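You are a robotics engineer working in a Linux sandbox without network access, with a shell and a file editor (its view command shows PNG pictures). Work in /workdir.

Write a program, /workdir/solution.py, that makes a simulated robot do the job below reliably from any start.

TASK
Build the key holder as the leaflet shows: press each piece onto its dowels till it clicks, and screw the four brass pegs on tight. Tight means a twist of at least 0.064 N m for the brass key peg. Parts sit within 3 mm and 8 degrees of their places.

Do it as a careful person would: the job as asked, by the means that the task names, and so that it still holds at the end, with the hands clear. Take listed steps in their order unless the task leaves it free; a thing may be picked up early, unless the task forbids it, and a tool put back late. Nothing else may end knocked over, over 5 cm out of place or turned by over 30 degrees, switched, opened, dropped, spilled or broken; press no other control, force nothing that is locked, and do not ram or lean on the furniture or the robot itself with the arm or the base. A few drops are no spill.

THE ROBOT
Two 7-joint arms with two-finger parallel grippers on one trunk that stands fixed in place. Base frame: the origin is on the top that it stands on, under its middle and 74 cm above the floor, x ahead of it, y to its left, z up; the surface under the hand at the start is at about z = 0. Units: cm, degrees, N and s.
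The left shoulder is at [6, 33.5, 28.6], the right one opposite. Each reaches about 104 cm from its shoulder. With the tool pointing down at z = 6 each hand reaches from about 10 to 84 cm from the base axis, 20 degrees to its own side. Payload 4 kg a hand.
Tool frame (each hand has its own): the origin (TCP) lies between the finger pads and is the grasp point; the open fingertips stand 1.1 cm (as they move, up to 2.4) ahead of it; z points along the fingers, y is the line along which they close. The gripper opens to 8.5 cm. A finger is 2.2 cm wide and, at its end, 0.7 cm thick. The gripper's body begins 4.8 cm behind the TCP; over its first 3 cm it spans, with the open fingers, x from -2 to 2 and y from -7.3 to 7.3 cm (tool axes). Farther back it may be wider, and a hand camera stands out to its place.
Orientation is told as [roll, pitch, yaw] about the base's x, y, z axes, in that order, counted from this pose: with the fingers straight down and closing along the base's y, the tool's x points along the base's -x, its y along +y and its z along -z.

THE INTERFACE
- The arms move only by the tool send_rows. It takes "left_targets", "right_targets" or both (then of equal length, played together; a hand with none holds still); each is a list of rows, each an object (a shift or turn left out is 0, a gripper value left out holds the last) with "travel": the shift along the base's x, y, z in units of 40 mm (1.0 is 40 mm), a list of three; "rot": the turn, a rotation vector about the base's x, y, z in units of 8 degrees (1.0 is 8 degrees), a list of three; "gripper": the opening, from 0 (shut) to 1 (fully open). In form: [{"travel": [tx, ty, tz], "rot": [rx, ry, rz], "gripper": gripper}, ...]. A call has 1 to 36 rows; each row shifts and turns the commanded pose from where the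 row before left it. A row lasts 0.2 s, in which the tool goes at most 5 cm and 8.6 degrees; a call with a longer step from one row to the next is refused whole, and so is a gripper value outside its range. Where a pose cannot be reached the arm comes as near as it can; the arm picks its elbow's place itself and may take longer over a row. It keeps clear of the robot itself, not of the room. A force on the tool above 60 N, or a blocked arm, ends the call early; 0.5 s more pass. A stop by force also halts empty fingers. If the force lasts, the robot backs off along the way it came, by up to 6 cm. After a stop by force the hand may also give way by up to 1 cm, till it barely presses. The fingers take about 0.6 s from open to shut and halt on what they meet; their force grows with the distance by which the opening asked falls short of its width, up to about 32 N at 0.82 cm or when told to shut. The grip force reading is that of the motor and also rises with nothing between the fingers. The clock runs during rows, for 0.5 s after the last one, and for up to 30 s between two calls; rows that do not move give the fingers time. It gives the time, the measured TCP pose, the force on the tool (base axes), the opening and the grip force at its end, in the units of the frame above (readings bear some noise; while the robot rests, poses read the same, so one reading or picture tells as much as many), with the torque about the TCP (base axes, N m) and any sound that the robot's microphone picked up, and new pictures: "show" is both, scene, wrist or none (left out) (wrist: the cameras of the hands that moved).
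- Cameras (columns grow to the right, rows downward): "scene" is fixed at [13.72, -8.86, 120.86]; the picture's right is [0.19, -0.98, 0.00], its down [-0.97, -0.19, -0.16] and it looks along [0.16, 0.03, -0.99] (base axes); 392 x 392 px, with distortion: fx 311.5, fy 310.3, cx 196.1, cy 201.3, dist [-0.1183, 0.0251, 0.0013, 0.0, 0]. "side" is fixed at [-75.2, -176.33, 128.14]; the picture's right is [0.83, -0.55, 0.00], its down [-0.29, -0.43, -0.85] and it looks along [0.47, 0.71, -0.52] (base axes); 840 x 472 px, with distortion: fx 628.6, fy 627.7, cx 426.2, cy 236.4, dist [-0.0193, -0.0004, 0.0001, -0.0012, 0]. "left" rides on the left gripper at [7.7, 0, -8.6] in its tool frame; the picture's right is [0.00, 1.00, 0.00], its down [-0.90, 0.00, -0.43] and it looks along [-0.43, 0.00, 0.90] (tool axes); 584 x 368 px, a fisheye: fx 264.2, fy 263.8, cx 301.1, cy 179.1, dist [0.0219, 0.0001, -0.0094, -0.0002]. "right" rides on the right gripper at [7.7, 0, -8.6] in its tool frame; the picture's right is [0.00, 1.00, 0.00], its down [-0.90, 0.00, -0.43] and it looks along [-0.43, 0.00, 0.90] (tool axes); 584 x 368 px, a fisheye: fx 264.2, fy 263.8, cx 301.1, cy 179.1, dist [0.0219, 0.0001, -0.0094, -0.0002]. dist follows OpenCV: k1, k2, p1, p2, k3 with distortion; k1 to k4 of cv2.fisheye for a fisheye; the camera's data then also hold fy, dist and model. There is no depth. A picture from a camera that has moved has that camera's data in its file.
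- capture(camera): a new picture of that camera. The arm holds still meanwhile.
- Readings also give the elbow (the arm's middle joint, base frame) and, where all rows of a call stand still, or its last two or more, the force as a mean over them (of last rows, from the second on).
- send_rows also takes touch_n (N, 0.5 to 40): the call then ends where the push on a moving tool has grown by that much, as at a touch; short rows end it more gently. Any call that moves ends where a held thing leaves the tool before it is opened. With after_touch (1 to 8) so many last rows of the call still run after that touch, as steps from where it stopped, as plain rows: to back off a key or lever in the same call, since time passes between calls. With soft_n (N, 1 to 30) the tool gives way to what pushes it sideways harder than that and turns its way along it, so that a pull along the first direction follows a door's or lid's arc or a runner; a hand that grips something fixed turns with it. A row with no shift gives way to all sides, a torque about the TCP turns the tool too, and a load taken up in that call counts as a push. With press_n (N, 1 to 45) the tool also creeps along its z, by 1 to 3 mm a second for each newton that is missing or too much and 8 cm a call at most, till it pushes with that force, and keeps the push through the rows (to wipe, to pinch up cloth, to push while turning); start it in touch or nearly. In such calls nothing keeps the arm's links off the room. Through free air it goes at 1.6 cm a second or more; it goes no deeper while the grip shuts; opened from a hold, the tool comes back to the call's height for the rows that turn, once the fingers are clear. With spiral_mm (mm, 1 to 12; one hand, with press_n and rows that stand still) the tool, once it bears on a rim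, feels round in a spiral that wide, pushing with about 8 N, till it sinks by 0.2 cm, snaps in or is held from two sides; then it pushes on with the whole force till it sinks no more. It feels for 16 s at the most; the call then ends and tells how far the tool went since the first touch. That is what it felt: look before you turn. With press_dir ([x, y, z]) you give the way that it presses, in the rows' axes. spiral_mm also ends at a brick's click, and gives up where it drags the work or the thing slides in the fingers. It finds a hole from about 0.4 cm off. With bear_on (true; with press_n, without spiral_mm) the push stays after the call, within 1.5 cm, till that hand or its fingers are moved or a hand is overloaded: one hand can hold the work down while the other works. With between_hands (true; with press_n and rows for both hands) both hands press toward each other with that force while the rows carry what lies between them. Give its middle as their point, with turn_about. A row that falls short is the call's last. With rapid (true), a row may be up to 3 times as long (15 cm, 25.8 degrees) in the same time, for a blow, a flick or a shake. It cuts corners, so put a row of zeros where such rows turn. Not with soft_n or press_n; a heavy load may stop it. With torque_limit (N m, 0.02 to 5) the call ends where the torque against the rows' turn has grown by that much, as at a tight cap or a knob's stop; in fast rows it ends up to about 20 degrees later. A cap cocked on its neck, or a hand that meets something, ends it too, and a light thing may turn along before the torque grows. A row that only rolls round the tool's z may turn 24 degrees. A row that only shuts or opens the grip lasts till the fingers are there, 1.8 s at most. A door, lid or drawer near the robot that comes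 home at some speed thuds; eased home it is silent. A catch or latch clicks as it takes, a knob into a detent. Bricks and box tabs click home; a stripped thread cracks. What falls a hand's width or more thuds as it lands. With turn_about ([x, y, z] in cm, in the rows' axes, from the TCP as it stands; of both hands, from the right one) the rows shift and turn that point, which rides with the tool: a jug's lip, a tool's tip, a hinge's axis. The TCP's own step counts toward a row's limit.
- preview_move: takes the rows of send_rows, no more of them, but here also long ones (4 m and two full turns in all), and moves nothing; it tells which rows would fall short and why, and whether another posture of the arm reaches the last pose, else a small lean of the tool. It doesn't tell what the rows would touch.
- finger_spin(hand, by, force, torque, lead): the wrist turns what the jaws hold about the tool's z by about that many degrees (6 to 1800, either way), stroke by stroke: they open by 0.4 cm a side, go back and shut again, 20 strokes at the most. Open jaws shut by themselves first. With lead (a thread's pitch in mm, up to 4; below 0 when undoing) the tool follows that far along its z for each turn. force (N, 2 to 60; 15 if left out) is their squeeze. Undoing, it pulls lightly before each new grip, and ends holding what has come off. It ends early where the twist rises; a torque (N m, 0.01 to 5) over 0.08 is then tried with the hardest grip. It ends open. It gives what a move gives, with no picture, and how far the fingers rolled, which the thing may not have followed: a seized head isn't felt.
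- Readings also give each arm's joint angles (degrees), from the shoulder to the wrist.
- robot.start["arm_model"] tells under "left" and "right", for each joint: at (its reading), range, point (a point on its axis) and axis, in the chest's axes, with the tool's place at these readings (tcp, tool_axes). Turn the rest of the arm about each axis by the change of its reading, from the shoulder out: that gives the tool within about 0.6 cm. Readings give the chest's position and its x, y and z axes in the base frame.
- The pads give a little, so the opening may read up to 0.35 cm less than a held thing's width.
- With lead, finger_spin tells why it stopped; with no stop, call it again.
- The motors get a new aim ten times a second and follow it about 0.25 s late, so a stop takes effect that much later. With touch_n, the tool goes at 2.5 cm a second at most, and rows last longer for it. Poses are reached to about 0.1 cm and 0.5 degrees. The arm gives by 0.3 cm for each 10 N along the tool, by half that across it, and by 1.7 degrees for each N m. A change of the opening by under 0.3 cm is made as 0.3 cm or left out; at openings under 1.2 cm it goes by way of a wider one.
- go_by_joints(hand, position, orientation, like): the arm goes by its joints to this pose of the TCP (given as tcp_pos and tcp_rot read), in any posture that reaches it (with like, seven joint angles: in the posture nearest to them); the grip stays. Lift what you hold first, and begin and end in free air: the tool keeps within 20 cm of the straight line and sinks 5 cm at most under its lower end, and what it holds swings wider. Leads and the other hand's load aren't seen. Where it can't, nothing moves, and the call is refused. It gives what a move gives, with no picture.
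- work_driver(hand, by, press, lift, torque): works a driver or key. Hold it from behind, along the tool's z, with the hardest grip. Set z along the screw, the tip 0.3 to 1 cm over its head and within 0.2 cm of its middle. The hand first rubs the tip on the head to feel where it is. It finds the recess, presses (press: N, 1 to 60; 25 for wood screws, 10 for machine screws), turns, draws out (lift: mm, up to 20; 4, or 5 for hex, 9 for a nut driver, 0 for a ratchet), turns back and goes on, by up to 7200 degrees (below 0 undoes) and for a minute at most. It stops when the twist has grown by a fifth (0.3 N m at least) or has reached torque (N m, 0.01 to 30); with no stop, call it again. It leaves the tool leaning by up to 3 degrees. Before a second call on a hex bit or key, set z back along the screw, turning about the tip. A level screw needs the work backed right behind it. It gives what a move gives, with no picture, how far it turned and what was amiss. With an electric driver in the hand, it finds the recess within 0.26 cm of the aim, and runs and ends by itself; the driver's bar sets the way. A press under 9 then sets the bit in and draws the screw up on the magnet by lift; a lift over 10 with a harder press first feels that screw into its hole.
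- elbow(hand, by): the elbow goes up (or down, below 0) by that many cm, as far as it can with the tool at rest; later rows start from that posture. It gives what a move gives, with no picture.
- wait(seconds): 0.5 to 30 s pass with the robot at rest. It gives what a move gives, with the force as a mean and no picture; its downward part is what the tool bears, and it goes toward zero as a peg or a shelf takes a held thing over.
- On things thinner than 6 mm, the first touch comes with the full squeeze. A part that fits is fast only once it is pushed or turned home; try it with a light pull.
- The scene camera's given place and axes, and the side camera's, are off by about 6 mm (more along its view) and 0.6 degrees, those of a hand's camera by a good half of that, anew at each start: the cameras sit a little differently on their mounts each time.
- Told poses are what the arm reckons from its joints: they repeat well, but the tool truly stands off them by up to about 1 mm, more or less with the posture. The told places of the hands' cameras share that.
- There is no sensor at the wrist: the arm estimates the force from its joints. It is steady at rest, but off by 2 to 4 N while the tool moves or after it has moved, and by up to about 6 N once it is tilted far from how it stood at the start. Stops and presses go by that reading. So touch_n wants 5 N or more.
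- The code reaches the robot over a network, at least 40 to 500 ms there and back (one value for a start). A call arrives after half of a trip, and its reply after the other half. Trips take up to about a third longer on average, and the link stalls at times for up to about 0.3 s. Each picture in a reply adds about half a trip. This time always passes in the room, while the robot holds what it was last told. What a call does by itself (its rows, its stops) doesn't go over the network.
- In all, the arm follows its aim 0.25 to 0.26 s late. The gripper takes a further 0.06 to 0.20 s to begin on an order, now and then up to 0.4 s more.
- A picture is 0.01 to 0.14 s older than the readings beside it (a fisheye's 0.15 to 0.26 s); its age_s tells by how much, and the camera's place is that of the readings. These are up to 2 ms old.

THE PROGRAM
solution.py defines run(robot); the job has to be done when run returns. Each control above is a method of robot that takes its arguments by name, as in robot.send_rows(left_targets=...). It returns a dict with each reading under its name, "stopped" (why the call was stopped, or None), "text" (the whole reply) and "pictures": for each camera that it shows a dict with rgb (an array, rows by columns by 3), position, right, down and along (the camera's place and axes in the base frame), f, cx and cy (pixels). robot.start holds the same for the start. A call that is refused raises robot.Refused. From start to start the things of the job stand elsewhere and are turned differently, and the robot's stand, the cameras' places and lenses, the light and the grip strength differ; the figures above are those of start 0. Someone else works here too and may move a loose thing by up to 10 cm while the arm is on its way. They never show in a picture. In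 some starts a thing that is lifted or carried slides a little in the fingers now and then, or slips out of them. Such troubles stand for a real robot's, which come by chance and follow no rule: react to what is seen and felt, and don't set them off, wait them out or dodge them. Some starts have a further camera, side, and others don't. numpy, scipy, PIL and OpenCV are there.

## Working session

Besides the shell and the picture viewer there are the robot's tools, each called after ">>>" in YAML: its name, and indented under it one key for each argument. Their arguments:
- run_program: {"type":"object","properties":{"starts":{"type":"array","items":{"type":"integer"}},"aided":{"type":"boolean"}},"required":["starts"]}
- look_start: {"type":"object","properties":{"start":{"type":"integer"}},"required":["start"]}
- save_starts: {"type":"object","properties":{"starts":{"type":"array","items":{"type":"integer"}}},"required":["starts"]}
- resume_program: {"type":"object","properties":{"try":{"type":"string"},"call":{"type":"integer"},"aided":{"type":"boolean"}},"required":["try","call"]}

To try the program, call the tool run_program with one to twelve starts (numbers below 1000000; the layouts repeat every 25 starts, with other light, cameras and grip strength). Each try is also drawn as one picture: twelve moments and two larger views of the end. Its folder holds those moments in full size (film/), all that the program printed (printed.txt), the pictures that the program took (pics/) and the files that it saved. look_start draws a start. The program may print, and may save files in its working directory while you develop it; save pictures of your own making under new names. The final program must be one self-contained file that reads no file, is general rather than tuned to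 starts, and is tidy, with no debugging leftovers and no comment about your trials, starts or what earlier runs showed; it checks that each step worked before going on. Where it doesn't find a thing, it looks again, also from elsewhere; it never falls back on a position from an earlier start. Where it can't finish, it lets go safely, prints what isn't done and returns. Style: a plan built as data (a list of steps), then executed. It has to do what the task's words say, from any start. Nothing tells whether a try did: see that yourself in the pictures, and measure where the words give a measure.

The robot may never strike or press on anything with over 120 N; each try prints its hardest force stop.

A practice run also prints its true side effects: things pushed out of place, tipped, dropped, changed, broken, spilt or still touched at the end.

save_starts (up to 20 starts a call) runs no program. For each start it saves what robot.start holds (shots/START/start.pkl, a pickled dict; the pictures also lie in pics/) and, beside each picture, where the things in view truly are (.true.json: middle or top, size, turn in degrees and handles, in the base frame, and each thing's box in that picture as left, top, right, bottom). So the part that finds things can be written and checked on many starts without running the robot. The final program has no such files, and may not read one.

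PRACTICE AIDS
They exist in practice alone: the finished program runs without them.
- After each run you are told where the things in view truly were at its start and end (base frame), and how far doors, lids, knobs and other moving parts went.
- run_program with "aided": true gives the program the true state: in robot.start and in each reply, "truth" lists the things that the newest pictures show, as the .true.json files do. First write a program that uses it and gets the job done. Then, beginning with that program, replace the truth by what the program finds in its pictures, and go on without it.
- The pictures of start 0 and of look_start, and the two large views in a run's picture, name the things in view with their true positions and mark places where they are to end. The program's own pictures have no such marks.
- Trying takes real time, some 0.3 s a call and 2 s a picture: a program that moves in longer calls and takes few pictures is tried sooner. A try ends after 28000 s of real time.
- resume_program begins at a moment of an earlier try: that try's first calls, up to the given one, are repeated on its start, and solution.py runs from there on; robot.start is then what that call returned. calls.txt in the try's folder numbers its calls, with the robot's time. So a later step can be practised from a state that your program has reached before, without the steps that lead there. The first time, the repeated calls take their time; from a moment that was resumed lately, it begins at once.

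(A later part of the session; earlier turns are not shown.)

```bash
cd /workdir; cat src/ee_parts.py src/i_fit.py
```

```text
# ---------------------------------------------------------------------------------------------
# Finding the parts
# ---------------------------------------------------------------------------------------------

SURE = 0.45
WIDE = (3.5, 2.5, 2.0, 1.5, 1.0, 0.8)
FAINT = (MORTAR, SIEVE)             # their colour is nearly the table's
WARM = np.array([-0.1, 0.06, 0.1])  # how the board's light tints what lies on it


@dataclass(eq=False)
class Part:
    kind: Kind
    pose: np.ndarray
    score: float = 1.0
    step: Step = None               # where it has been fitted
    fallen: bool = False            # whether it may be any way up

    @property
    def corners(self):
        return apply(self.pose, self.kind.solid.corners)

    @property
    def place(self):
        """Its pose without its tilt."""
        return shift(*self.pose[:3, 3]) @ turn(z=heading(self.pose[:3, 0]))

    @property
    def upright(self):
        return self.settled.pose[2, 2] > 0.9

    @property
    def settled(self):
        """The part as it would rest on the table, on the side that is most nearly down."""
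        axis = np.abs(self.pose[2, :3]).argmax()
        pose = levelled(self.pose, np.eye(3)[axis] * np.sign(self.pose[2, axis]))
        return Part(self.kind, shift(z=-apply(pose, self.kind.solid.corners)[:, 2].min()) @ pose)

    @property
    def askew(self):
        """Whether it lies on something or leans against it."""
        miss = difference(self.pose, self.settled.pose)
        return abs(miss[2]) > 0.4 or np.linalg.norm(miss[3:]) > 5

    def overlaps(self, other):
        return any(b.kind.solid.contains(apply(inverse(b.pose) @ a.pose, 0.7 * a.kind.solid.skin)).any()
                   for a, b in ((self, other), (other, self)))


def surest(parts):
    return max(parts, key=lambda part: part.score)


def colour_of(kind, slack=1.0, fallen=False):
    tints = np.array([kind.tint, kind.bare or kind.tint, kind.tint + WARM] if fallen else [kind.tint])
    spread = 0.07 + 0.25 * math.hypot(*kind.tint[1:])
    return (tints.min(axis=0) + tints.max(axis=0)) / 2, slack * (1.3 if fallen else 1) * np.array([0.65, spread, spread]) + np.ptp(tints, axis=0) / 2


def grown(mask, pixels):
    return cv2.dilate(mask.astype(np.uint8), cv2.getStructuringElement(cv2.MORPH_ELLIPSE, (2 * pixels + 1,) * 2)) > 0


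def stands_out(tints):
    return (np.linalg.norm(tints[..., 1:], axis=-1) > 0.11) | (tints[..., 0] < -0.7)


def rate(view, kind, fit, mask, fallen=False):
    """The part that a match shows, and how sure that is: by its edges, by its colour, and by the bare table round it."""
    inside, colour = view.silhouette(kind.solid, fit.pose), colour_of(kind, fallen=fallen)
    margin = math.ceil(0.4 * view.scale(fit.pose[:3, 3]))
    around = view.tints[grown(inside, 2 * margin + 1) & ~grown(inside, margin + 1) & mask]
    inside = view.tints[inside & view.free]
    runs_on = (stands_out(around) * likeness(around, colour)).sum() / (len(around) + 30)
    whole = min(1.0, fit.seen / (0.7 if kind in LONG else 0.8))
    score = fit.support * whole * likeness(inside.mean(axis=0), colour) * (1 - runs_on) if len(inside) else 0.0
    return Part(kind, fit.pose, score, fallen=fallen)


def polished(view, kind, pose, slack, axes=np.eye(3), windows=WIDE):
    """The match of a part near this pose. The ends of a long bar count for little in that, so they are sought as well."""
    bodies = [(kind.solid, np.eye(4))]
    fit = refine(view, bodies, pose, slack, axes, windows=windows)
    return refine(view, bodies, lengthwise(view, kind.solid, fit.pose), slack, axes, windows=WIDE) if kind in LONG else fit


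def fit_part(view, kind, place, reach, mask, least=0.12):
    """The best match of a loose part within reach of a place, in any way that it can rest.

    A bar is taken to lie about along the place's x.
    """
    scale = view.scale(place[:3, 3])
    step = min(12, 320 / (kind.solid.size.max() * scale))
    guesses = []
    for rest, period in kind.rests:
        for angle in step * np.arange(-4, 5) if kind in BARS else np.arange(0, period or 1, step):
            pose = shift(z=-place[2, 3]) @ place @ turn(z=angle) @ rest
            pixels, score = best_shift(view, [(kind.solid, pose)], math.ceil(reach * scale))
            guesses.append((score, shifted_in_picture(view, pose, pixels)))
    guesses.sort(key=lambda guess: -guess[0])
    fits = [polished(view, kind, pose, (0.4, 0.4, 0, 0, 0, 6)) for score, pose in guesses[:8] if score > max(least, 0.7 * guesses[0][0])]
    return surest([Part(kind, place, 0.0), *(rate(view, kind, fit, mask) for fit in fits)])


def attitudes(kind, yaw):
    """Turns that bring a part into any attitude, in groups of like ones. The longest bars stay about level and near this yaw."""
    if kind in LONG:
        return [[turn(z=yaw + by) @ turn(y=pitch) @ turn(x=roll) for by, pitch in grid(range(-39, 40, 3), range(-12, 13, 4))]
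                for roll in range(0, 180, 30)]
    period = 0 if kind.round else kind.period
    groups = [(tilt, np.arange(0, period or 1, 45 if tilt % 180 else 360)) for tilt in (0, 15, 32, 60, 120, 148, 165, 180)]
    groups += [(90, [roll]) for roll in np.arange(0, period or 1, 22.5)]
    return [[turn(z=yaw + by) @ turn(y=tilt) @ turn(z=roll) for roll in rolls for by in range(0, 360 if tilt % 180 else period or 1, 12)]
            for tilt, rolls in groups]


def landed(view, kind, pose, ground, slack):
    """The pose moved along the line of sight, by about the slack, so that the part touches the table or a hull of the ground."""
    points, ray = apply(pose, kind.surface), view.eye - pose[:3, 3]
    ground = [hull for hull, gap in zip(ground, gaps(points, ground, 4.0)) if gap < 4]

    def misfit(step):
        gap = min(clearance(points + step, ground), points[:, 2].min() + step[2])
        return (gap / 0.15) ** 2 + (step[2] / slack) ** 2

    return shift(*min(np.linspace(-2, 3, 31)[:, None] * slack * ray / ray[2], key=misfit)) @ pose


def fit_fallen(view, kind, place, reach, mask, ground):
    """The best match of a part within reach of a place, where it may be any way up and lie on the ground's hulls."""
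    bodies, scale = [(kind.solid, np.eye(4))], 5.0
    middle, pixels = np.r_[place[:2, 3], min(place[2, 3], 2.5)], math.ceil(reach * scale)
    small = view.from_above(middle, scale, reach + kind.solid.size.max() / 2 + 3)
    coloured = view.free * likeness(cv2.GaussianBlur(view.tints, (0, 0), 0.4 * view.scale(middle)), colour_of(kind, 1.25, True))
    weights = cv2.getRectSubPix(sample(0.2 + coloured.astype(np.float32), small.source), (2 * pixels + 1,) * 2, small.project(middle))
    leaders, others, parts = [], [], []
    for group in attitudes(kind, heading(place[:3, 0])):
        guesses = []
        for attitude in group:
            moved, score = best_shift(small, [(kind.solid, shift(*middle) @ attitude)], pixels, weights)
            guesses.append((score, shift(*middle + (*moved * (1, -1) / scale, 0)) @ attitude))
        guesses.sort(key=lambda guess: -guess[0])
        leaders, others = leaders + guesses[:2], others + guesses[2:]
    for _, pose in leaders + sorted(others, key=lambda guess: -guess[0])[:12]:
        pose = refine(small, bodies, landed(view, kind, pose, ground, 1.5), (0.6, 0.6, 0.8, 12, 12, 8), windows=(2.0, 1.5, 1.5, 1.0)).pose
        parts.append(rate(view, kind, polished(view, kind, pose, (0.3, 0.3, 0.6, 6, 6, 4)), mask, True))
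    free = max(parts, key=lambda part: part.score + 0.07 * (np.abs(part.pose[2, :3]).max() > 0.99))
    fits = [refine(view, bodies, landed(view, kind, pose, ground, 0.6), (0.2, 0.2, 0, 0, 0, 4), windows=WIDE)
            for pose in (free.pose, shift(z=free.pose[2, 3] - free.settled.pose[2, 3]) @ free.settled.pose)]
    tilted, level = (rate(view, kind, fit, mask, True) for fit in fits)
    best = free if free.corners[:, 2].min() > -0.2 else tilted
    return replace(level if level.score > best.score - 0.07 else tilted if tilted.score > best.score - 0.15 else best, score=free.score)


def detect(view, kind, mask):
    """The loose parts of this kind that the picture may show within the mask."""
    smooth = cv2.GaussianBlur(view.tints, (0, 0), 1.5)
    coloured = mask & view.free & (likeness(smooth, colour_of(kind, 1.25)) > 0.5)
    if kind in FAINT:
        rough = cv2.cornerMinEigenVal(np.ascontiguousarray(smooth[..., 0]), 21) > 1e-3
        plain = ~grown(np.linalg.norm(smooth[..., 1:], axis=2) > 0.2, 10)
        cells = np.round(view.on_level(view.pixels[coloured & rough & plain], 1.5)[:, :2] / 4) * 4
        parts = [fit_part(view, kind, shift(*cell), 2.5, mask, 0.22) for cell, count in zip(*np.unique(cells, axis=0, return_counts=True))
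                 if count > 1.2 * view.scale(np.r_[cell, 0]) ** 2]
        return [part for part in parts if part.score > SURE + 0.1]
    found = []
    coloured &= stands_out(smooth)
    for _ in range(3 if kind is PEG else 1):
        new = [part for patch in patches(coloured) for part in [fit_patch(view, kind, patch, mask)] if part and part.score > SURE]
        found += new
        for part in new:
            coloured &= ~grown(view.silhouette(kind.solid, part.pose), 3)
    return found


def missing(kind, parts):
    """How many parts of this kind the kit holds besides these."""
    return sum(step.kind is kind for step in PLAN) - sum(part.kind is kind for part in parts)


def choose(sightings, known=()):
    """The surest sightings that together with the known parts make up no more than the kit."""
    chosen = list(known)
    for part in sorted(sightings, key=lambda part: -part.score - 0.008 * part.kind.solid.size.max()):
        if missing(part.kind, chosen) and not any(part.overlaps(other) for other in chosen):
            chosen.append(part)
    return chosen


def patches(mask):
    mask = cv2.morphologyEx(mask.astype(np.uint8), cv2.MORPH_OPEN, np.ones((3, 3)))
    count, labels, stats, _ = cv2.connectedComponentsWithStats(cv2.morphologyEx(mask, cv2.MORPH_CLOSE, np.ones((7, 7))))
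    return [np.argwhere(labels == label)[:, ::-1].astype(float) for label in range(1, count) if stats[label, 4] > 25]


def fit_patch(view, kind, pixels, mask):
    """The best match of a part with a patch of its colour."""
    points = view.on_level(pixels, min(kind.height, 3) * 0.7)[:, :2]
    (x, y), sides, angle = cv2.minAreaRect(points.astype(np.float32))
    size = kind.solid.size.max()
    area = len(pixels) / view.scale(np.array([x, y, 0])) ** 2
    if not 0.45 * size < max(sides) < 1.6 * size + 6 or area < 0.2 * size * kind.solid.size.min():
        return None
    place = shift(x, y) @ turn(z=angle if sides[0] > sides[1] else angle + 90)
    return fit_part(view, kind, place, np.clip(1.2 + abs(max(sides) - size) / 2, 0, 4), mask)


def refit(view, part, axes):
    """The best match of a held part that may have slid or tipped between the fingers."""
    fits = []
    for tilt in (0, -6, 6, -14, 14):
        pose = nudged(part.pose, np.array([0, 0, 0, 0, tilt, 0]), axes)
        pixels, _ = best_shift(view, [(part.kind.solid, pose)], math.ceil(view.scale(pose[:3, 3])))
        fits.append(polished(view, part.kind, shifted_in_picture(view, pose, pixels), (0.5, 0.2, 0.5, 1, 6, 2), axes, (4, *WIDE)))
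    return max(fits, key=lambda fit: fit.support * fit.seen)


# ---------------------------------------------------------------------------------------------
# Fitting a part
# ---------------------------------------------------------------------------------------------

def find_seat(bench, hand, view, seat):
    """Where the picture shows a seat, going by the board, its pins and the fitted parts."""
    bodies = [(solid, inverse(seat) @ bench.board @ pose) for solid, pose in bench.landmarks()]
    blockers = [(part.kind.solid, part.pose) for part in bench.parts if part.pose[2, 3] > BOARD_TOP + 0.5]
    return refine(view, bodies, hand.board @ inverse(bench.board) @ seat, (0.15, 0.15, 0.04, 0.3, 0.3, 0.4),
                  blockers=blockers, windows=(4, 3, 2, 1.5, 1, 0.8))


def line_up(bench, hand, seat):
    """The tool's pose that puts the held part on its seat, from a picture of both."""
    view, part, axes = bench.look(hand), hand.holding, hand.pose[:3, :3]
    free = refit(view, part, axes)
    starts = [part.pose, shifted_in_picture(view, part.pose, view.project(free.pose[:3, 3]) - view.project(part.pose[:3, 3]))]
    steady = max((polished(view, part.kind, pose, (0.2, 0.12, 0, 0, 0, 1), axes) for pose in starts), key=lambda fit: fit.support)
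    slid = free.support > steady.support + 0.15 and np.abs(difference(free.pose, steady.pose) / (0.3, 0.3, 0.3, 3, 3, 3)).max() > 1
    part.pose = free.pose if slid else steady.pose
    if part.kind is SIEVE and abs(mesh_angle(view, part.pose)) < 20:
        part.pose = spun(part.pose, mesh_angle(view, part.pose))
    hand.held = inverse(hand.pose) @ part.pose
    if slid or steady.support < 0.3:
        part.fallen = True
        raise Setback(f"the {part.kind.name} does not sit in the fingers as it was taken")
    found = find_seat(bench, hand, view, seat)
    if found.support < 0.35:
        raise Setback("the board is not to be made out")
    return found.pose @ inverse(hand.held)


def lower(bench, hand, seat):
    """Lines the held part up and lowers it, clear of close neighbours, till it bears; gives the tool's pose at the seat."""
    points = apply(seat, hand.holding.kind.solid.edges[:, :3])
    beside = [hull for hull in (Hull(part.corners) for part in bench.parts if part.step) if clearance(points, [hull]) < 0.4]
    aside = max([np.zeros(3), *raised(circle(0.3))], key=lambda step: clearance(points + step, beside))
    above = shift(z=max([BOARD_TOP + DOWEL_HEIGHT, *(hull.high[2] for hull in beside)]) - BOARD_TOP + 0.4) @ shift(*aside)
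    pose = above @ hand.board @ inverse(bench.board) @ seat @ inverse(hand.held)
    if not alike(hand.pose, pose):
        bench.go(hand, hand.over(pose))
    if hand.move(shift(z=0.6) @ pose, 1.0, touch_n=8)["stopped"]:
        raise Setback("the way down to the board is not free")
    hand.move(pose, 0.5, touch_n=8, rest=2)
    for _ in range(3):
        goal = line_up(bench, hand, seat)
        miss = difference(above @ goal, hand.pose)
        hand.settle(above @ goal)
        if np.linalg.norm(miss[:3]) < 0.4 and np.linalg.norm(miss[3:]) < 2:
            break
    close = shift(z=DOWEL_HEIGHT + 0.2) @ goal
    if not hand.move(shift(*aside) @ close, 0.4, touch_n=6)["stopped"]:
        hand.settle(close)
        hand.move(shift(z=-0.2) @ goal, 0.1, touch_n=6)
    return goal


def comes_off(bench, hand):
    """Pulls lightly at the held part. The board lies loose in its frame: if it comes along, it is put back."""
    pose, part, clicks, before = hand.pose, hand.holding, bench.link.clicks, bench.look(hand)
    before.free &= ~before.hidden_by(part.corners, 0.7)
    points = raised(part.pose[:2, 3] + grid(*[np.arange(-7, 7, 0.1)] * 2), BOARD_TOP - 0.01)
    points = points[BOARD.contains(apply(inverse(bench.board), points)) & before.shows(before.project(points))]
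    held_back = any(hand.move(shift(z=0.7) @ pose, 0.2, touch_n=10, rest=2)["stopped"] for _ in range(2))
    if not held_back and bench.link.clicks == clicks:
        after = bench.look(hand)
        points = points[after.shows(after.project(points))][None]
        stayed, followed = (np.abs(sample(after.image, view.project(points)) - sample(before.image, before.project(points))).mean()
                            for view in (after, before))
        if stayed < followed:
            return True
    hand.move(shift(z=-0.7) @ hand.pose, 0.15, touch_n=6)
    return False


def engage(bench, hand, seat, force, height):
    """Feels for the pins with the held part; says whether it has gone onto them, to this height over its seat or lower."""
    goal, clicks = lower(bench, hand, seat), bench.link.clicks

    def on_pins():
        x, y, z = difference(hand.pose, goal)[:3]
        return bench.link.clicks > clicks or math.hypot(x, y) < 0.45 and -0.35 < z < height

    for _ in range(3):
        outcome = hand.play([{}] * 4, press_n=force, **({} if on_pins() else {"spiral_mm": 2.5}))["stopped"]
        if on_pins():
            return True
        if "sank" not in (outcome or ""):
            break
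    if not comes_off(bench, hand):
        return True
    hand.rise()
    return False


def stays_on(bench, move, part):
    """Takes hold of a part on its seat again, and says whether it is fast."""
    part.fallen = True
    take(part, replace(move, opening=move.width + SLACK))
    return not comes_off(bench, move.hand)


def push_home(bench, hand, step):
    """Presses on the part's top with the shut fingers, till it clicks."""
    clicks = bench.link.clicks
    hand.grip(0)
    for (x, y), force in [((0, 0), 32), *((hole, 44) for hole in step.kind.holes)]:
        pose = hand.pose
        pose[:3, 3] = apply(hand.board @ step.seat, (x, y, step.kind.height / 2 + fingertip(0)))
        hand.move(hand.over(pose))
        hand.move(shift(z=1.4) @ pose, 1.0, touch_n=8)
        hand.move(shift(z=-0.3) @ pose, 0.2, touch_n=6)
        hand.play([{}] * 8, press_n=force)
        hand.rise()
        if bench.link.clicks > clicks:
            return


def press_on(bench, move, step):
    """Presses the held piece onto its dowels till it clicks. If no click is heard, a light pull tells whether it is fast."""
    hand, part, clicks = move.hand, move.hand.holding, bench.link.clicks
    if not any(engage(bench, hand, seat, 14, 0.3) for seat in (move.target, spun(move.target, -move.swing))):
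        part.fallen = True
        raise Setback(f"the {step.kind.name} does not find its dowels")
    if bench.link.clicks == clicks:
        hand.play([{}] * 6, press_n=20)
    part.pose[2, 3] = move.target[2, 3]
    hand.release(SLACK)
    hand.rise()
    if bench.link.clicks == clicks:
        push_home(bench, hand, step)
    if bench.link.clicks == clicks:
        if not stays_on(bench, move, part):
            raise Setback(f"the {step.kind.name} does not click home")
        hand.release(SLACK)
        hand.rise()


def tighten(bench, hand, swing):
    """Turns the held peg stroke by stroke and lets it go; says whether it has come tight."""
    start, rolled, stops = hand.pose, 0, 0
    start[:2, 3] = hand.holding.pose[:2, 3]
    hand.holding.fallen, hand.holding = True, None
    while rolled < 1800:
        reply = bench.link.call("finger_spin", hand=hand.name, by=swing, force=20, torque=0.12, lead=1.0)
        if hand.width < 0.5:
            raise Setback("the peg has come off its stud")
        rolled += reply["fingers rolled"]
        tight = "twist" in (reply["stopped"] or "")
        stops += bool(reply["stopped"])
        if tight and rolled > 900 or stops > 2:
            break
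        hand.move(shift(z=-min(rolled, 1080) / 3600) @ start, swing=8.5)
    hand.rise()
    return tight


def screw_on(bench, move, step):
    """Screws the held peg onto its stud till it is tight."""
    hand, part = move.hand, move.hand.holding
    if not any(engage(bench, hand, move.target, 8, 0.5) for _ in range(2)):
        raise Setback("the peg does not find its stud")
    for _ in range(3):
        if tighten(bench, hand, move.swing):
            return
        if not stays_on(bench, move, part):
            raise Setback("the peg does not take its thread")
    hand.release(SLACK)
    raise Impasse("a peg does not come tight")


def shows_seated(bench, hand, view, step):
    """Whether the picture shows the step's part on its seat."""
    seat = find_seat(bench, hand, view, bench.board @ step.seat).pose
    blockers = [(part.kind.solid, part.pose) for part in bench.parts if part.step and part.step is not step]
    fit = refine(view, [(step.kind.solid, np.eye(4))], seat, (0.2, 0.2, 0, 0, 0, 3), blockers=blockers)
    return fit.support > 0.35 and np.abs(difference(fit.pose, seat) / (0.3, 0.3, 0.3, 8, 8, 8)).max() < 1


def attach(bench, move, step):
    """Fits the held part, and checks from above, and if need be from other sides, that it sits on its seat."""
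    hand, part = move.hand, move.hand.holding
    (screw_on if step.kind is PEG else press_on)(bench, move, step)
    part.pose, part.step = bench.board @ step.seat, step
    others = (bench.look_from(hand, bench.above(hand, part.pose[:3, 3], 12, (twist, twist + 30))) for twist in (75, 165, 255))
    if not any(shows_seated(bench, hand, view, step) for view in filter(None, chain([bench.look(hand)], others))):
        part.step, part.fallen = None, True
        raise Setback(f"the {step.kind.name} does not sit on its seat")
```

```bash
cd /workdir; cat src/f_bench.py src/j_run.py
```

```text
# ---------------------------------------------------------------------------------------------
# The bench: what stands on it, and the ways of the hands between these things
# ---------------------------------------------------------------------------------------------

MAST = [drum(4.9, 0, 7), box((-8.5, 6.8), (-2.6, 2.6), (7, 11.5)), drum(2.6, 7, 45, -2)]


class Bench:
    def __init__(self, robot):
        self.link = Link(robot)
        self.hands = [Hand(self.link, "left"), Hand(self.link, "right")]
        self.board = None
        self.table = None           # its lower and upper corner in the board's frame
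        self.furniture = {("mast", index): Hull(corners) for index, corners in enumerate(MAST)}
        self.walls = []
        self.parts = []
        self.lost = {}              # for each kind, the part that went missing last
        self.doubted = []           # sightings that a closer look did not bear out
        self.shunned = []           # the hands and poses of moves that went wrong

    def other(self, hand):
        return self.hands[hand is self.hands[0]]

    def look(self, hand=None):
        """A new picture of this hand's camera, or of the scene, without what the robot hides in it."""
        camera = hand.name if hand else "scene"
        view = View(self.link.call("capture", camera=camera)["pictures"][camera], hand.mount if hand else np.eye(4))
        for each in self.hands:
            for corners in each.body()[:2 if each is hand else None]:
                view.free &= ~view.hidden_by(corners, 0.3 if hand else 1.5)
        for corners in gripper_pieces(hand.width) if hand else ():
            view.free &= ~view.hidden_by(apply(hand.pose, corners), 0.07)
        return view

    def bare_top(self, view, reach=52):
        """The mask of the table top within reach of the camera, without the furniture and the fitted parts."""
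        points = view.on_level(view.pixels, 0)
        flat = apply(inverse(self.board), points)[..., :2]
        within = ((flat > self.table[0] + 1) & (flat < self.table[1] - 1)).all(axis=2)
        mask = view.free & within & (np.linalg.norm(points - view.eye, axis=2) < reach)
        for body in [*self.furniture.values(), *(part for part in self.parts if part.step)]:
            mask &= ~view.hidden_by(body.corners, 0.2)
        return mask

    def lose(self, part):
        self.parts.remove(part)
        self.lost[part.kind] = part

    def blank(self, view, kind):
        """Takes the known things that could pass for a part of this kind out of the picture."""
        bodies = [part.corners for part in self.parts if part.kind is kind or kind in FAINT or not (part.step or kind in LONG)]
        bodies += [hull.corners for (name, _), hull in self.furniture.items() if name in ("mast", "leaflet")]
        for corners in bodies + [apply(self.board, corners) for corners in BATTENS if kind in FAINT]:
            view.free &= ~view.hidden_by(corners, 0.25 * (kind in FAINT))

    def loose(self, kind):
        return [part for part in self.parts if part.kind is kind and not part.step]

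    def landmarks(self):
        """The board, the fitted parts and the bare pins, in the board's frame."""
        fitted = [part for part in self.parts if part.step]
        pins = [pin for step in PLAN if not any(part.step is step for part in fitted) for pin in step.pins]
        return [(BOARD, np.eye(4)), *pins, *((part.kind.solid, part.step.seat) for part in fitted)]

    @cached_property
    def pins(self):
        return [Hull(apply(self.board @ pose, pin.corners)) for step in PLAN for pin, pose in step.pins]

    def ground(self):
        """What a fallen part may lie on."""
        return [*self.furniture.values(), *self.pins, *(Hull(part.corners) for part in self.parts)]

    def obstacles(self, hand, but=None, parked=False):
        """What this hand has to keep clear of; parked takes the other arm as out of the way."""
        other = self.other(hand)
        arm = other.body()
        bodies = [hand.body()[0], *([arm[0], limb(8.5, other.shoulder, other.shoulder + 15 * UP)] if parked else arm)]
        bodies += [part.corners for part in self.parts if part not in (but, hand.holding)]
        return [*self.furniture.values(), *self.walls, *map(Hull, bodies)]

    def strain(self, hand, pose):
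        """How awkward a pose is for the arm, or infinite if it is out of reach."""
        posture = hand.posture(pose)
        bearing, _, _, twist, *lean = hand.polar(pose)
        if posture is None or abs(twist - 180) > 168:
            return math.inf
        elbow, rolls = posture
        wrist = apply(pose, (0, 0, -hand.WRIST))
        span = math.dist(wrist, hand.shoulder)
        strain = ((rolls / (65, 80, 105)) ** 4).sum() + ((twist - 180) / 125) ** 4
        strain += np.linalg.norm(lean) / 15 + max(0, 28 - span, 1.5 * (span - 68))
        strain += max(0, -hand.side * bearing - 60) / 8 + max(0, 32 - math.dist(wrist, self.other(hand).shoulder)) / 3
        if self.table is not None:
            places = apply(inverse(self.board), [elbow, wrist, *apply(pose, [(6, 0, -10), (0, 0, -6)])])[:, :2]
            beyond = np.maximum(self.table[0] - places, places - self.table[1]).max(axis=1)
            strain += max(0, (beyond + (9, 5, 4, 6)).max()) / 2
        return strain

    def route(self, hand, goal, width):
        """A free way to the goal: up, round the shoulder by way of as few stops as need be, and down."""
        points, hulls = hand.shape(width), self.obstacles(hand)
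        at_start, at_goal = (gaps(apply(pose, points), hulls) for pose in (hand.pose, goal))
        needed = np.minimum(1.0, np.minimum(at_start, np.maximum(at_goal, 0.2)) - 0.1)
        awkward = hand.posture(hand.pose, 10) is None

        def free(place):
            pose = hand.over(hand.from_polar(*place))
            in_reach = hand.posture(pose, 10) is not None or awkward and distance(pose, hand.pose) < 12
            return in_reach and (gaps(apply(pose, points), hulls) >= needed).all()

        ends = np.array([hand.present_polar(), hand.polar(goal)])
        if (at_goal >= needed).all():
            for places in islice(hand.ways(ends, free), 3):
                poses = [hand.pose, *(hand.over(hand.from_polar(*place)) for place in places), goal]
                way = [pose for a, b in zip(poses, poses[1:]) for pose in line(a, b, 4.5, 8.4)]
                if hand.can_follow(way):
                    return way
        return None

    def make_way(self, hand, points):
        """Takes an arm away from these points, if it is near them."""
        def nearness(pose):
            return (np.maximum(0, 30 - cdist(hand.spine(pose), points).min(axis=1)) ** 2).mean()

        now = nearness(hand.pose)
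        if now > 5:
            poses = [hand.from_polar(hand.side * bearing, radius, 15, twist)
                     for bearing, radius, twist in grid(range(-45, 76, 15), (30, 45, 60), (180, 260))]
            poses = [pose for pose in self.easiest(hand, poses) if nearness(pose) < now - 4]
            for pose in sorted(poses, key=lambda pose: nearness(pose) + 2 * self.strain(hand, pose) + distance(pose, hand.pose) / 15)[:4]:
                with suppress(NoWay):
                    return self.travel(hand, pose)

    def go(self, hand, goal, opening=None):
        """Takes a hand to the goal, after the other one has made way."""
        if not self.other(hand).holding:
            places = np.linspace(hand.present_polar(), hand.polar(goal), 8)
            self.make_way(self.other(hand), np.concatenate([hand.spine(hand.from_polar(*place)) for place in places]))
        self.travel(hand, goal, opening)

    def travel(self, hand, goal, opening=None):
        way = self.route(hand, goal, opening or hand.width)
        if way is None:
            raise NoWay(f"the {hand.name} hand finds no free way")
        stopped = hand.follow(way, opening, rest=2)["stopped"]
        if stopped or np.linalg.norm(difference(goal, hand.pose)[:3]) > 1:
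            raise Setback(f"the {hand.name} hand did not get there: {stopped or 'it fell short'}")

    def easiest(self, hand, poses, room=1.5):
        """Those of the poses that the open hand can take, the easiest first."""
        hulls, points = self.obstacles(hand, parked=True), hand_shape(hand.OPEN)
        rated = sorted((self.strain(hand, pose), index) for index, pose in enumerate(poses))
        return (poses[index] for strain, index in rated
                if strain < math.inf and clearance(apply(poses[index], points), hulls) >= room)

    def look_from(self, hand, poses):
        """A picture from the easiest of these poses that the hand can get to."""
        for pose in islice(self.easiest(hand, poses), 4):
            try:
                self.go(hand, pose, hand.OPEN)
                return self.look(hand)
            except Setback as setback:
                print(f"Looking from elsewhere: {setback}.")
        return None

    def above(self, hand, point, z, twists):
        bearing, radius = hand.polar(shift(*point) @ DOWN)[:2]
        return [hand.from_polar(bearing, np.clip(radius, 17 + 0.85 * z, 62), z, twist) for twist in twists]


def get_bearings(bench):
    """Finds the board, the table and the leaflet, and corrects the places of the hands' cameras."""
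    views = []
    for bearing in (None, 0, 25):
        for hand in bench.hands if bearing is not None else ():
            start = hand.present_polar()
            near = (start[0], 35, 19, start[3], 0, 0)
            places = np.r_[hand.arc(start, near), hand.arc(near, (hand.side * bearing, *near[1:]))]
            hand.follow([hand.from_polar(*place) for place in places], hand.OPEN, rest=2)
        views += [bench.look(), *map(bench.look, bench.hands)]
        bench.board, clarity = find_board(views)
        if clarity > 0.6:
            break
    if clarity < 0.45:
        raise Impasse("the board is not to be seen")
    note_surroundings(bench, views)
    for hand in bench.hands:
        views += calibrate(bench, hand)
    bench.board = nudged(bench.board, difference(bench.hands[0].board, bench.board) / 2)
    note_surroundings(bench, views)
    bench.furniture.update({("board", index): Hull(apply(bench.board, corners)) for index, corners in enumerate([BOARD.corners, *BATTENS])})


def note_surroundings(bench, views):
    """Takes note of the table top and the leaflet. There may be walls beside and behind the table."""
    (left, front), (right, back) = bench.table = find_table(views, bench.board)
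    depth = (front - 80, back + 40)
    sides = [((left - 40, left - 4), depth), ((right + 4, right + 40), depth), ((left, right), (back + 4, back + 40))]
    bench.walls = [Hull(apply(bench.board, box(xs, ys, (0, 100)))) for xs, ys in sides]
    pose, clarity = find_leaflet(views, bench.board)
    if clarity > 0.25:
        width, length = LEAFLET_SIZE
        top = apply(turn(x=LEAFLET_LEAN), (0, length + 1, 0))
        section = [(-1, 0), (top[1] - 1, top[2]), (top[1] + 1, top[2]), (LEAFLET_DEPTH, 0)]
        bench.furniture["leaflet", 0] = Hull(apply(pose, [(x, y, z) for x in (-width / 2 - 1, width / 2 + 1) for y, z in section]))


def fit_board(bench, view, z):
    """The board's pose in a picture whose camera may be off by this height."""
    rough = find_board([view], shift(z=z) @ bench.board)[0]
    outline = refine(view, [(BOARD, np.eye(4))], rough, (0.5, 0.5, 0.3, 0.3, 0.3, 1), windows=(5, 4, 3, 2, 1.5))
    return refine(view, bench.landmarks(), outline.pose, (0.3, 0.3, 0.3, 1, 1, 1))


def calibrate(bench, hand):
    """Finds how the hand's camera truly sits, and the board's exact pose, from three sides."""
    sights = []
    for twists, z in (((90, 70, 110), 15), ((180, 160, 200), 15), ((270, 290, 250), 15), ((135, 120), 20), ((225, 240), 20)):
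        view = bench.look_from(hand, bench.above(hand, apply(bench.board, (0, 6, 0)), z, twists))
        if view:
            fit = max((fit_board(bench, view, z) for z in np.linspace(-1.8, 1.8, 5)), key=lambda fit: fit.support)
            if fit.support > 0.6:
                sights.append((view, fit))
        if len(sights) == 3:
            break
    else:
        raise Impasse(f"the {hand.name} camera does not make out the board")

    def unpack(values):
        return nudged(np.eye(4), values[:6]), nudged(bench.board, np.r_[values[6:8], 0, 0, 0, values[8]])

    def misses(values):
        mount, board = unpack(values)
        return np.concatenate([values[:6] / 0.5, *(
            np.linalg.solve(np.linalg.cholesky(fit.spread + 0.03 ** 2 * np.eye(6)),
                            difference(view.told @ mount @ inverse(view.pose) @ fit.pose, board)) for view, fit in sights)])

    hand.mount, hand.board = unpack(least_squares(misses, np.zeros(9)).x)
    bench.board = hand.board
    for view, _ in sights:
        view.pose = view.told @ hand.mount
    return [view for view, _ in sights]


def sweep(bench, around=None):
    """Pictures of the table top, one after the other, till all of it has been seen."""
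    cells = apply(bench.board, raised(grid(*(np.arange(low + 4, high - 3, 4.0) for low, high in zip(*bench.table))), 1.0))
    hulls = [*bench.furniture.values(), *(Hull(hand.body()[0]) for hand in bench.hands)]
    cells = cells[[clearance(cell[None], hulls) > 0.5 for cell in cells]]
    worth = np.ones(len(cells)) if around is None else 1 / (0.05 + (np.linalg.norm(cells - around, axis=1) / 25) ** 2)
    stations = []
    for hand in bench.hands:
        poses = [hand.from_polar(hand.side * bearing, radius, min(24, radius - 14), twist)
                 for bearing, radius, twist in grid(range(-90, 91, 15), (30, 38, 48, 58), (90, 180, 270))]
        for pose in bench.easiest(hand, poses, 2.0):
            x, y, z = (apply(inverse(pose), cells) - CAMERA).T
            if bench.strain(hand, pose) < 2:
                stations.append((hand, pose, (x > -0.55 * z) & (x < 0.17 * z) & (np.abs(y) < 0.85 * z)))
    last = None
    while stations:
        gains = [worth[shown].sum() * (1.5 if hand is last else 1) for hand, _, shown in stations]
        last, pose, shown = stations.pop(int(np.argmax(gains)))
        if np.count_nonzero(worth[shown]) < 4:
            return
        view = bench.look_from(last, [pose])
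        if view:
            worth[view.shows(view.project(cells), bench.bare_top(view, 47))] = 0
            yield view


def survey(bench):
    """Finds the parts, and takes note of whatever else stands on the table."""
    views = [(view, bench.bare_top(view)) for view in sweep(bench)]
    kinds = list(dict.fromkeys(step.kind for step in PLAN if step.kind not in FAINT))
    bench.parts = choose([part for view, mask in views for kind in kinds for part in detect(view, kind, mask)])
    for view, _ in views:
        bench.blank(view, MORTAR)
    bench.parts = choose([part for view, mask in views for kind in FAINT for part in detect(view, kind, mask)], bench.parts)
    for view, mask in views:
        for part in bench.parts:
            mask &= ~view.hidden_by(part.corners, 0.7)
        for patch in patches(mask & (np.linalg.norm(view.tints[..., 1:], axis=2) > 0.5)):
            (x, y), sides, _ = cv2.minAreaRect(view.on_level(patch, 4)[:, :2].astype(np.float32))
            if min(sides) > 4.5:
                bench.furniture["clutter", (round(x / 8), round(y / 8))] = Hull(drum(5.5, 0, 10, x, y))


def finds(bench, kind):
    """Lists of what may be a missing part: first where it was lost, then all over the table, at last any way up."""
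    lost, views = bench.lost.get(kind), []
    point = lost.pose[:3, 3] * (1, 1, 0) if lost else None
    hands = sorted(bench.hands, key=lambda hand: distance(hand.pose, lost.pose)) if lost else ()
    close = (bench.look_from(hand, bench.above(hand, point, 16, range(60, 301, 30))) for hand in hands)
    for view in filter(None, chain(close, sweep(bench, point))):
        bench.blank(view, kind)
        mask = bench.bare_top(view)
        views.append((view, mask))
        found = detect(view, kind, mask)
        if lost and lost.fallen and len(views) < 5 and view.shows(view.project(point)):
            found.append(fit_fallen(view, kind, lost.place, 9, mask, bench.ground()))
        yield found
    cells = apply(bench.board, raised(grid(*(np.arange(low + 8, high, 15.0) for low, high in zip(*bench.table))), 1.5))
    for cell in sorted(cells, key=lambda cell: math.dist(cell, bench.board[:3, 3] if point is None else point)):
        view, mask = min(views, key=lambda entry: math.dist(entry[0].eye, cell) + 100 * (not entry[0].shows(entry[0].project(cell))))
        if math.dist(view.eye, cell) < 50:
            yield [fit_fallen(view, kind, shift(*cell) @ turn(z=heading(lost.pose[:3, 0]) if lost else 0), 9, mask, bench.ground())]


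def search(bench, kind):
    """Looks for a missing part till one is found."""
    known = len(bench.parts)
    for _ in range(2):
        for found in finds(bench, kind):
            for part in found:
                part.score *= 0.8 ** sum(kind is other.kind and distance(part.pose, other.pose) < 2 for other in bench.doubted)
                part.fallen |= kind in bench.lost and bench.lost[kind].fallen
            bench.parts = choose([part for part in found if part.score > SURE], bench.parts)
            if len(bench.parts) > known:
                return
        bench.doubted.clear()
    raise Impasse(f"the {kind.name} is not to be seen")


# ---------------------------------------------------------------------------------------------
# Carrying out the plan
# ---------------------------------------------------------------------------------------------

ATTEMPTS = 30


def advance(bench, step):
    """Makes one move with a part for this step; says whether the part is now fitted."""
    part, move = approach(bench, step)
    poses = [pose @ move.grip for pose in (part.pose, move.target) if pose is not None]
    try:
        take(part, move)
        if distance(part.pose, bench.board @ step.seat) < 0.7 and part.upright and not comes_off(bench, move.hand):
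            print(f"The {step.kind.name} is fast on its seat already.")
            part.pose, part.step = bench.board @ step.seat, step
            move.hand.release(SLACK)
        elif move.aim == "hand over":
            hand_over(bench, part, step, move.hand)
        elif move.aim == "put away":
            put_away(bench, move.hand, step)
        elif move.aim == "set down":
            set_down(bench, move.hand, move.target)
        else:
            attach(bench, move, step)
    except Setback:
        bench.shunned += [(move.hand, pose) for pose in poses]
        raise
    return part.step is not None


def recover(bench, step):
    """Leaves both hands empty and clear of the work."""
    for hand in bench.hands:
        if hand.holding and hand.width < 0.5:
            hand.holding.fallen = True
            bench.lose(hand.holding)
            hand.holding = None
        hand.rise()
        if hand.holding:
            put_away(bench, hand, step)


def carry_out(bench, step):
    bench.shunned.clear()
    for _ in range(ATTEMPTS):
        try:
            recover(bench, step)
            if advance(bench, step):
                return
        except (Setback, ValueError) as setback:
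            print(f"Trying again, as {setback}.")
    raise Impasse(f"the {step.kind.name} could not be fitted")


def stand_clear(bench, step):
    """Sets down what is still held, and takes both hands away from the work."""
    for _ in range(3):
        with suppress(Setback):
            recover(bench, step)
            for hand in bench.hands:
                bench.make_way(hand, apply(bench.board, raised(BOARD.outline)))
            return


def run(robot):
    bench, left = Bench(robot), list(PLAN)
    try:
        get_bearings(bench)
        survey(bench)
        for step in PLAN:
            carry_out(bench, step)
            left.remove(step)
    except (Impasse, Setback) as reason:
        print(f"Stopping, as {reason}.")
    if bench.table is not None:
        stand_clear(bench, (left or PLAN)[0])
    print("Not done: " + ", ".join(step.kind.name for step in left) + "." if left else "The key holder is built.")
```

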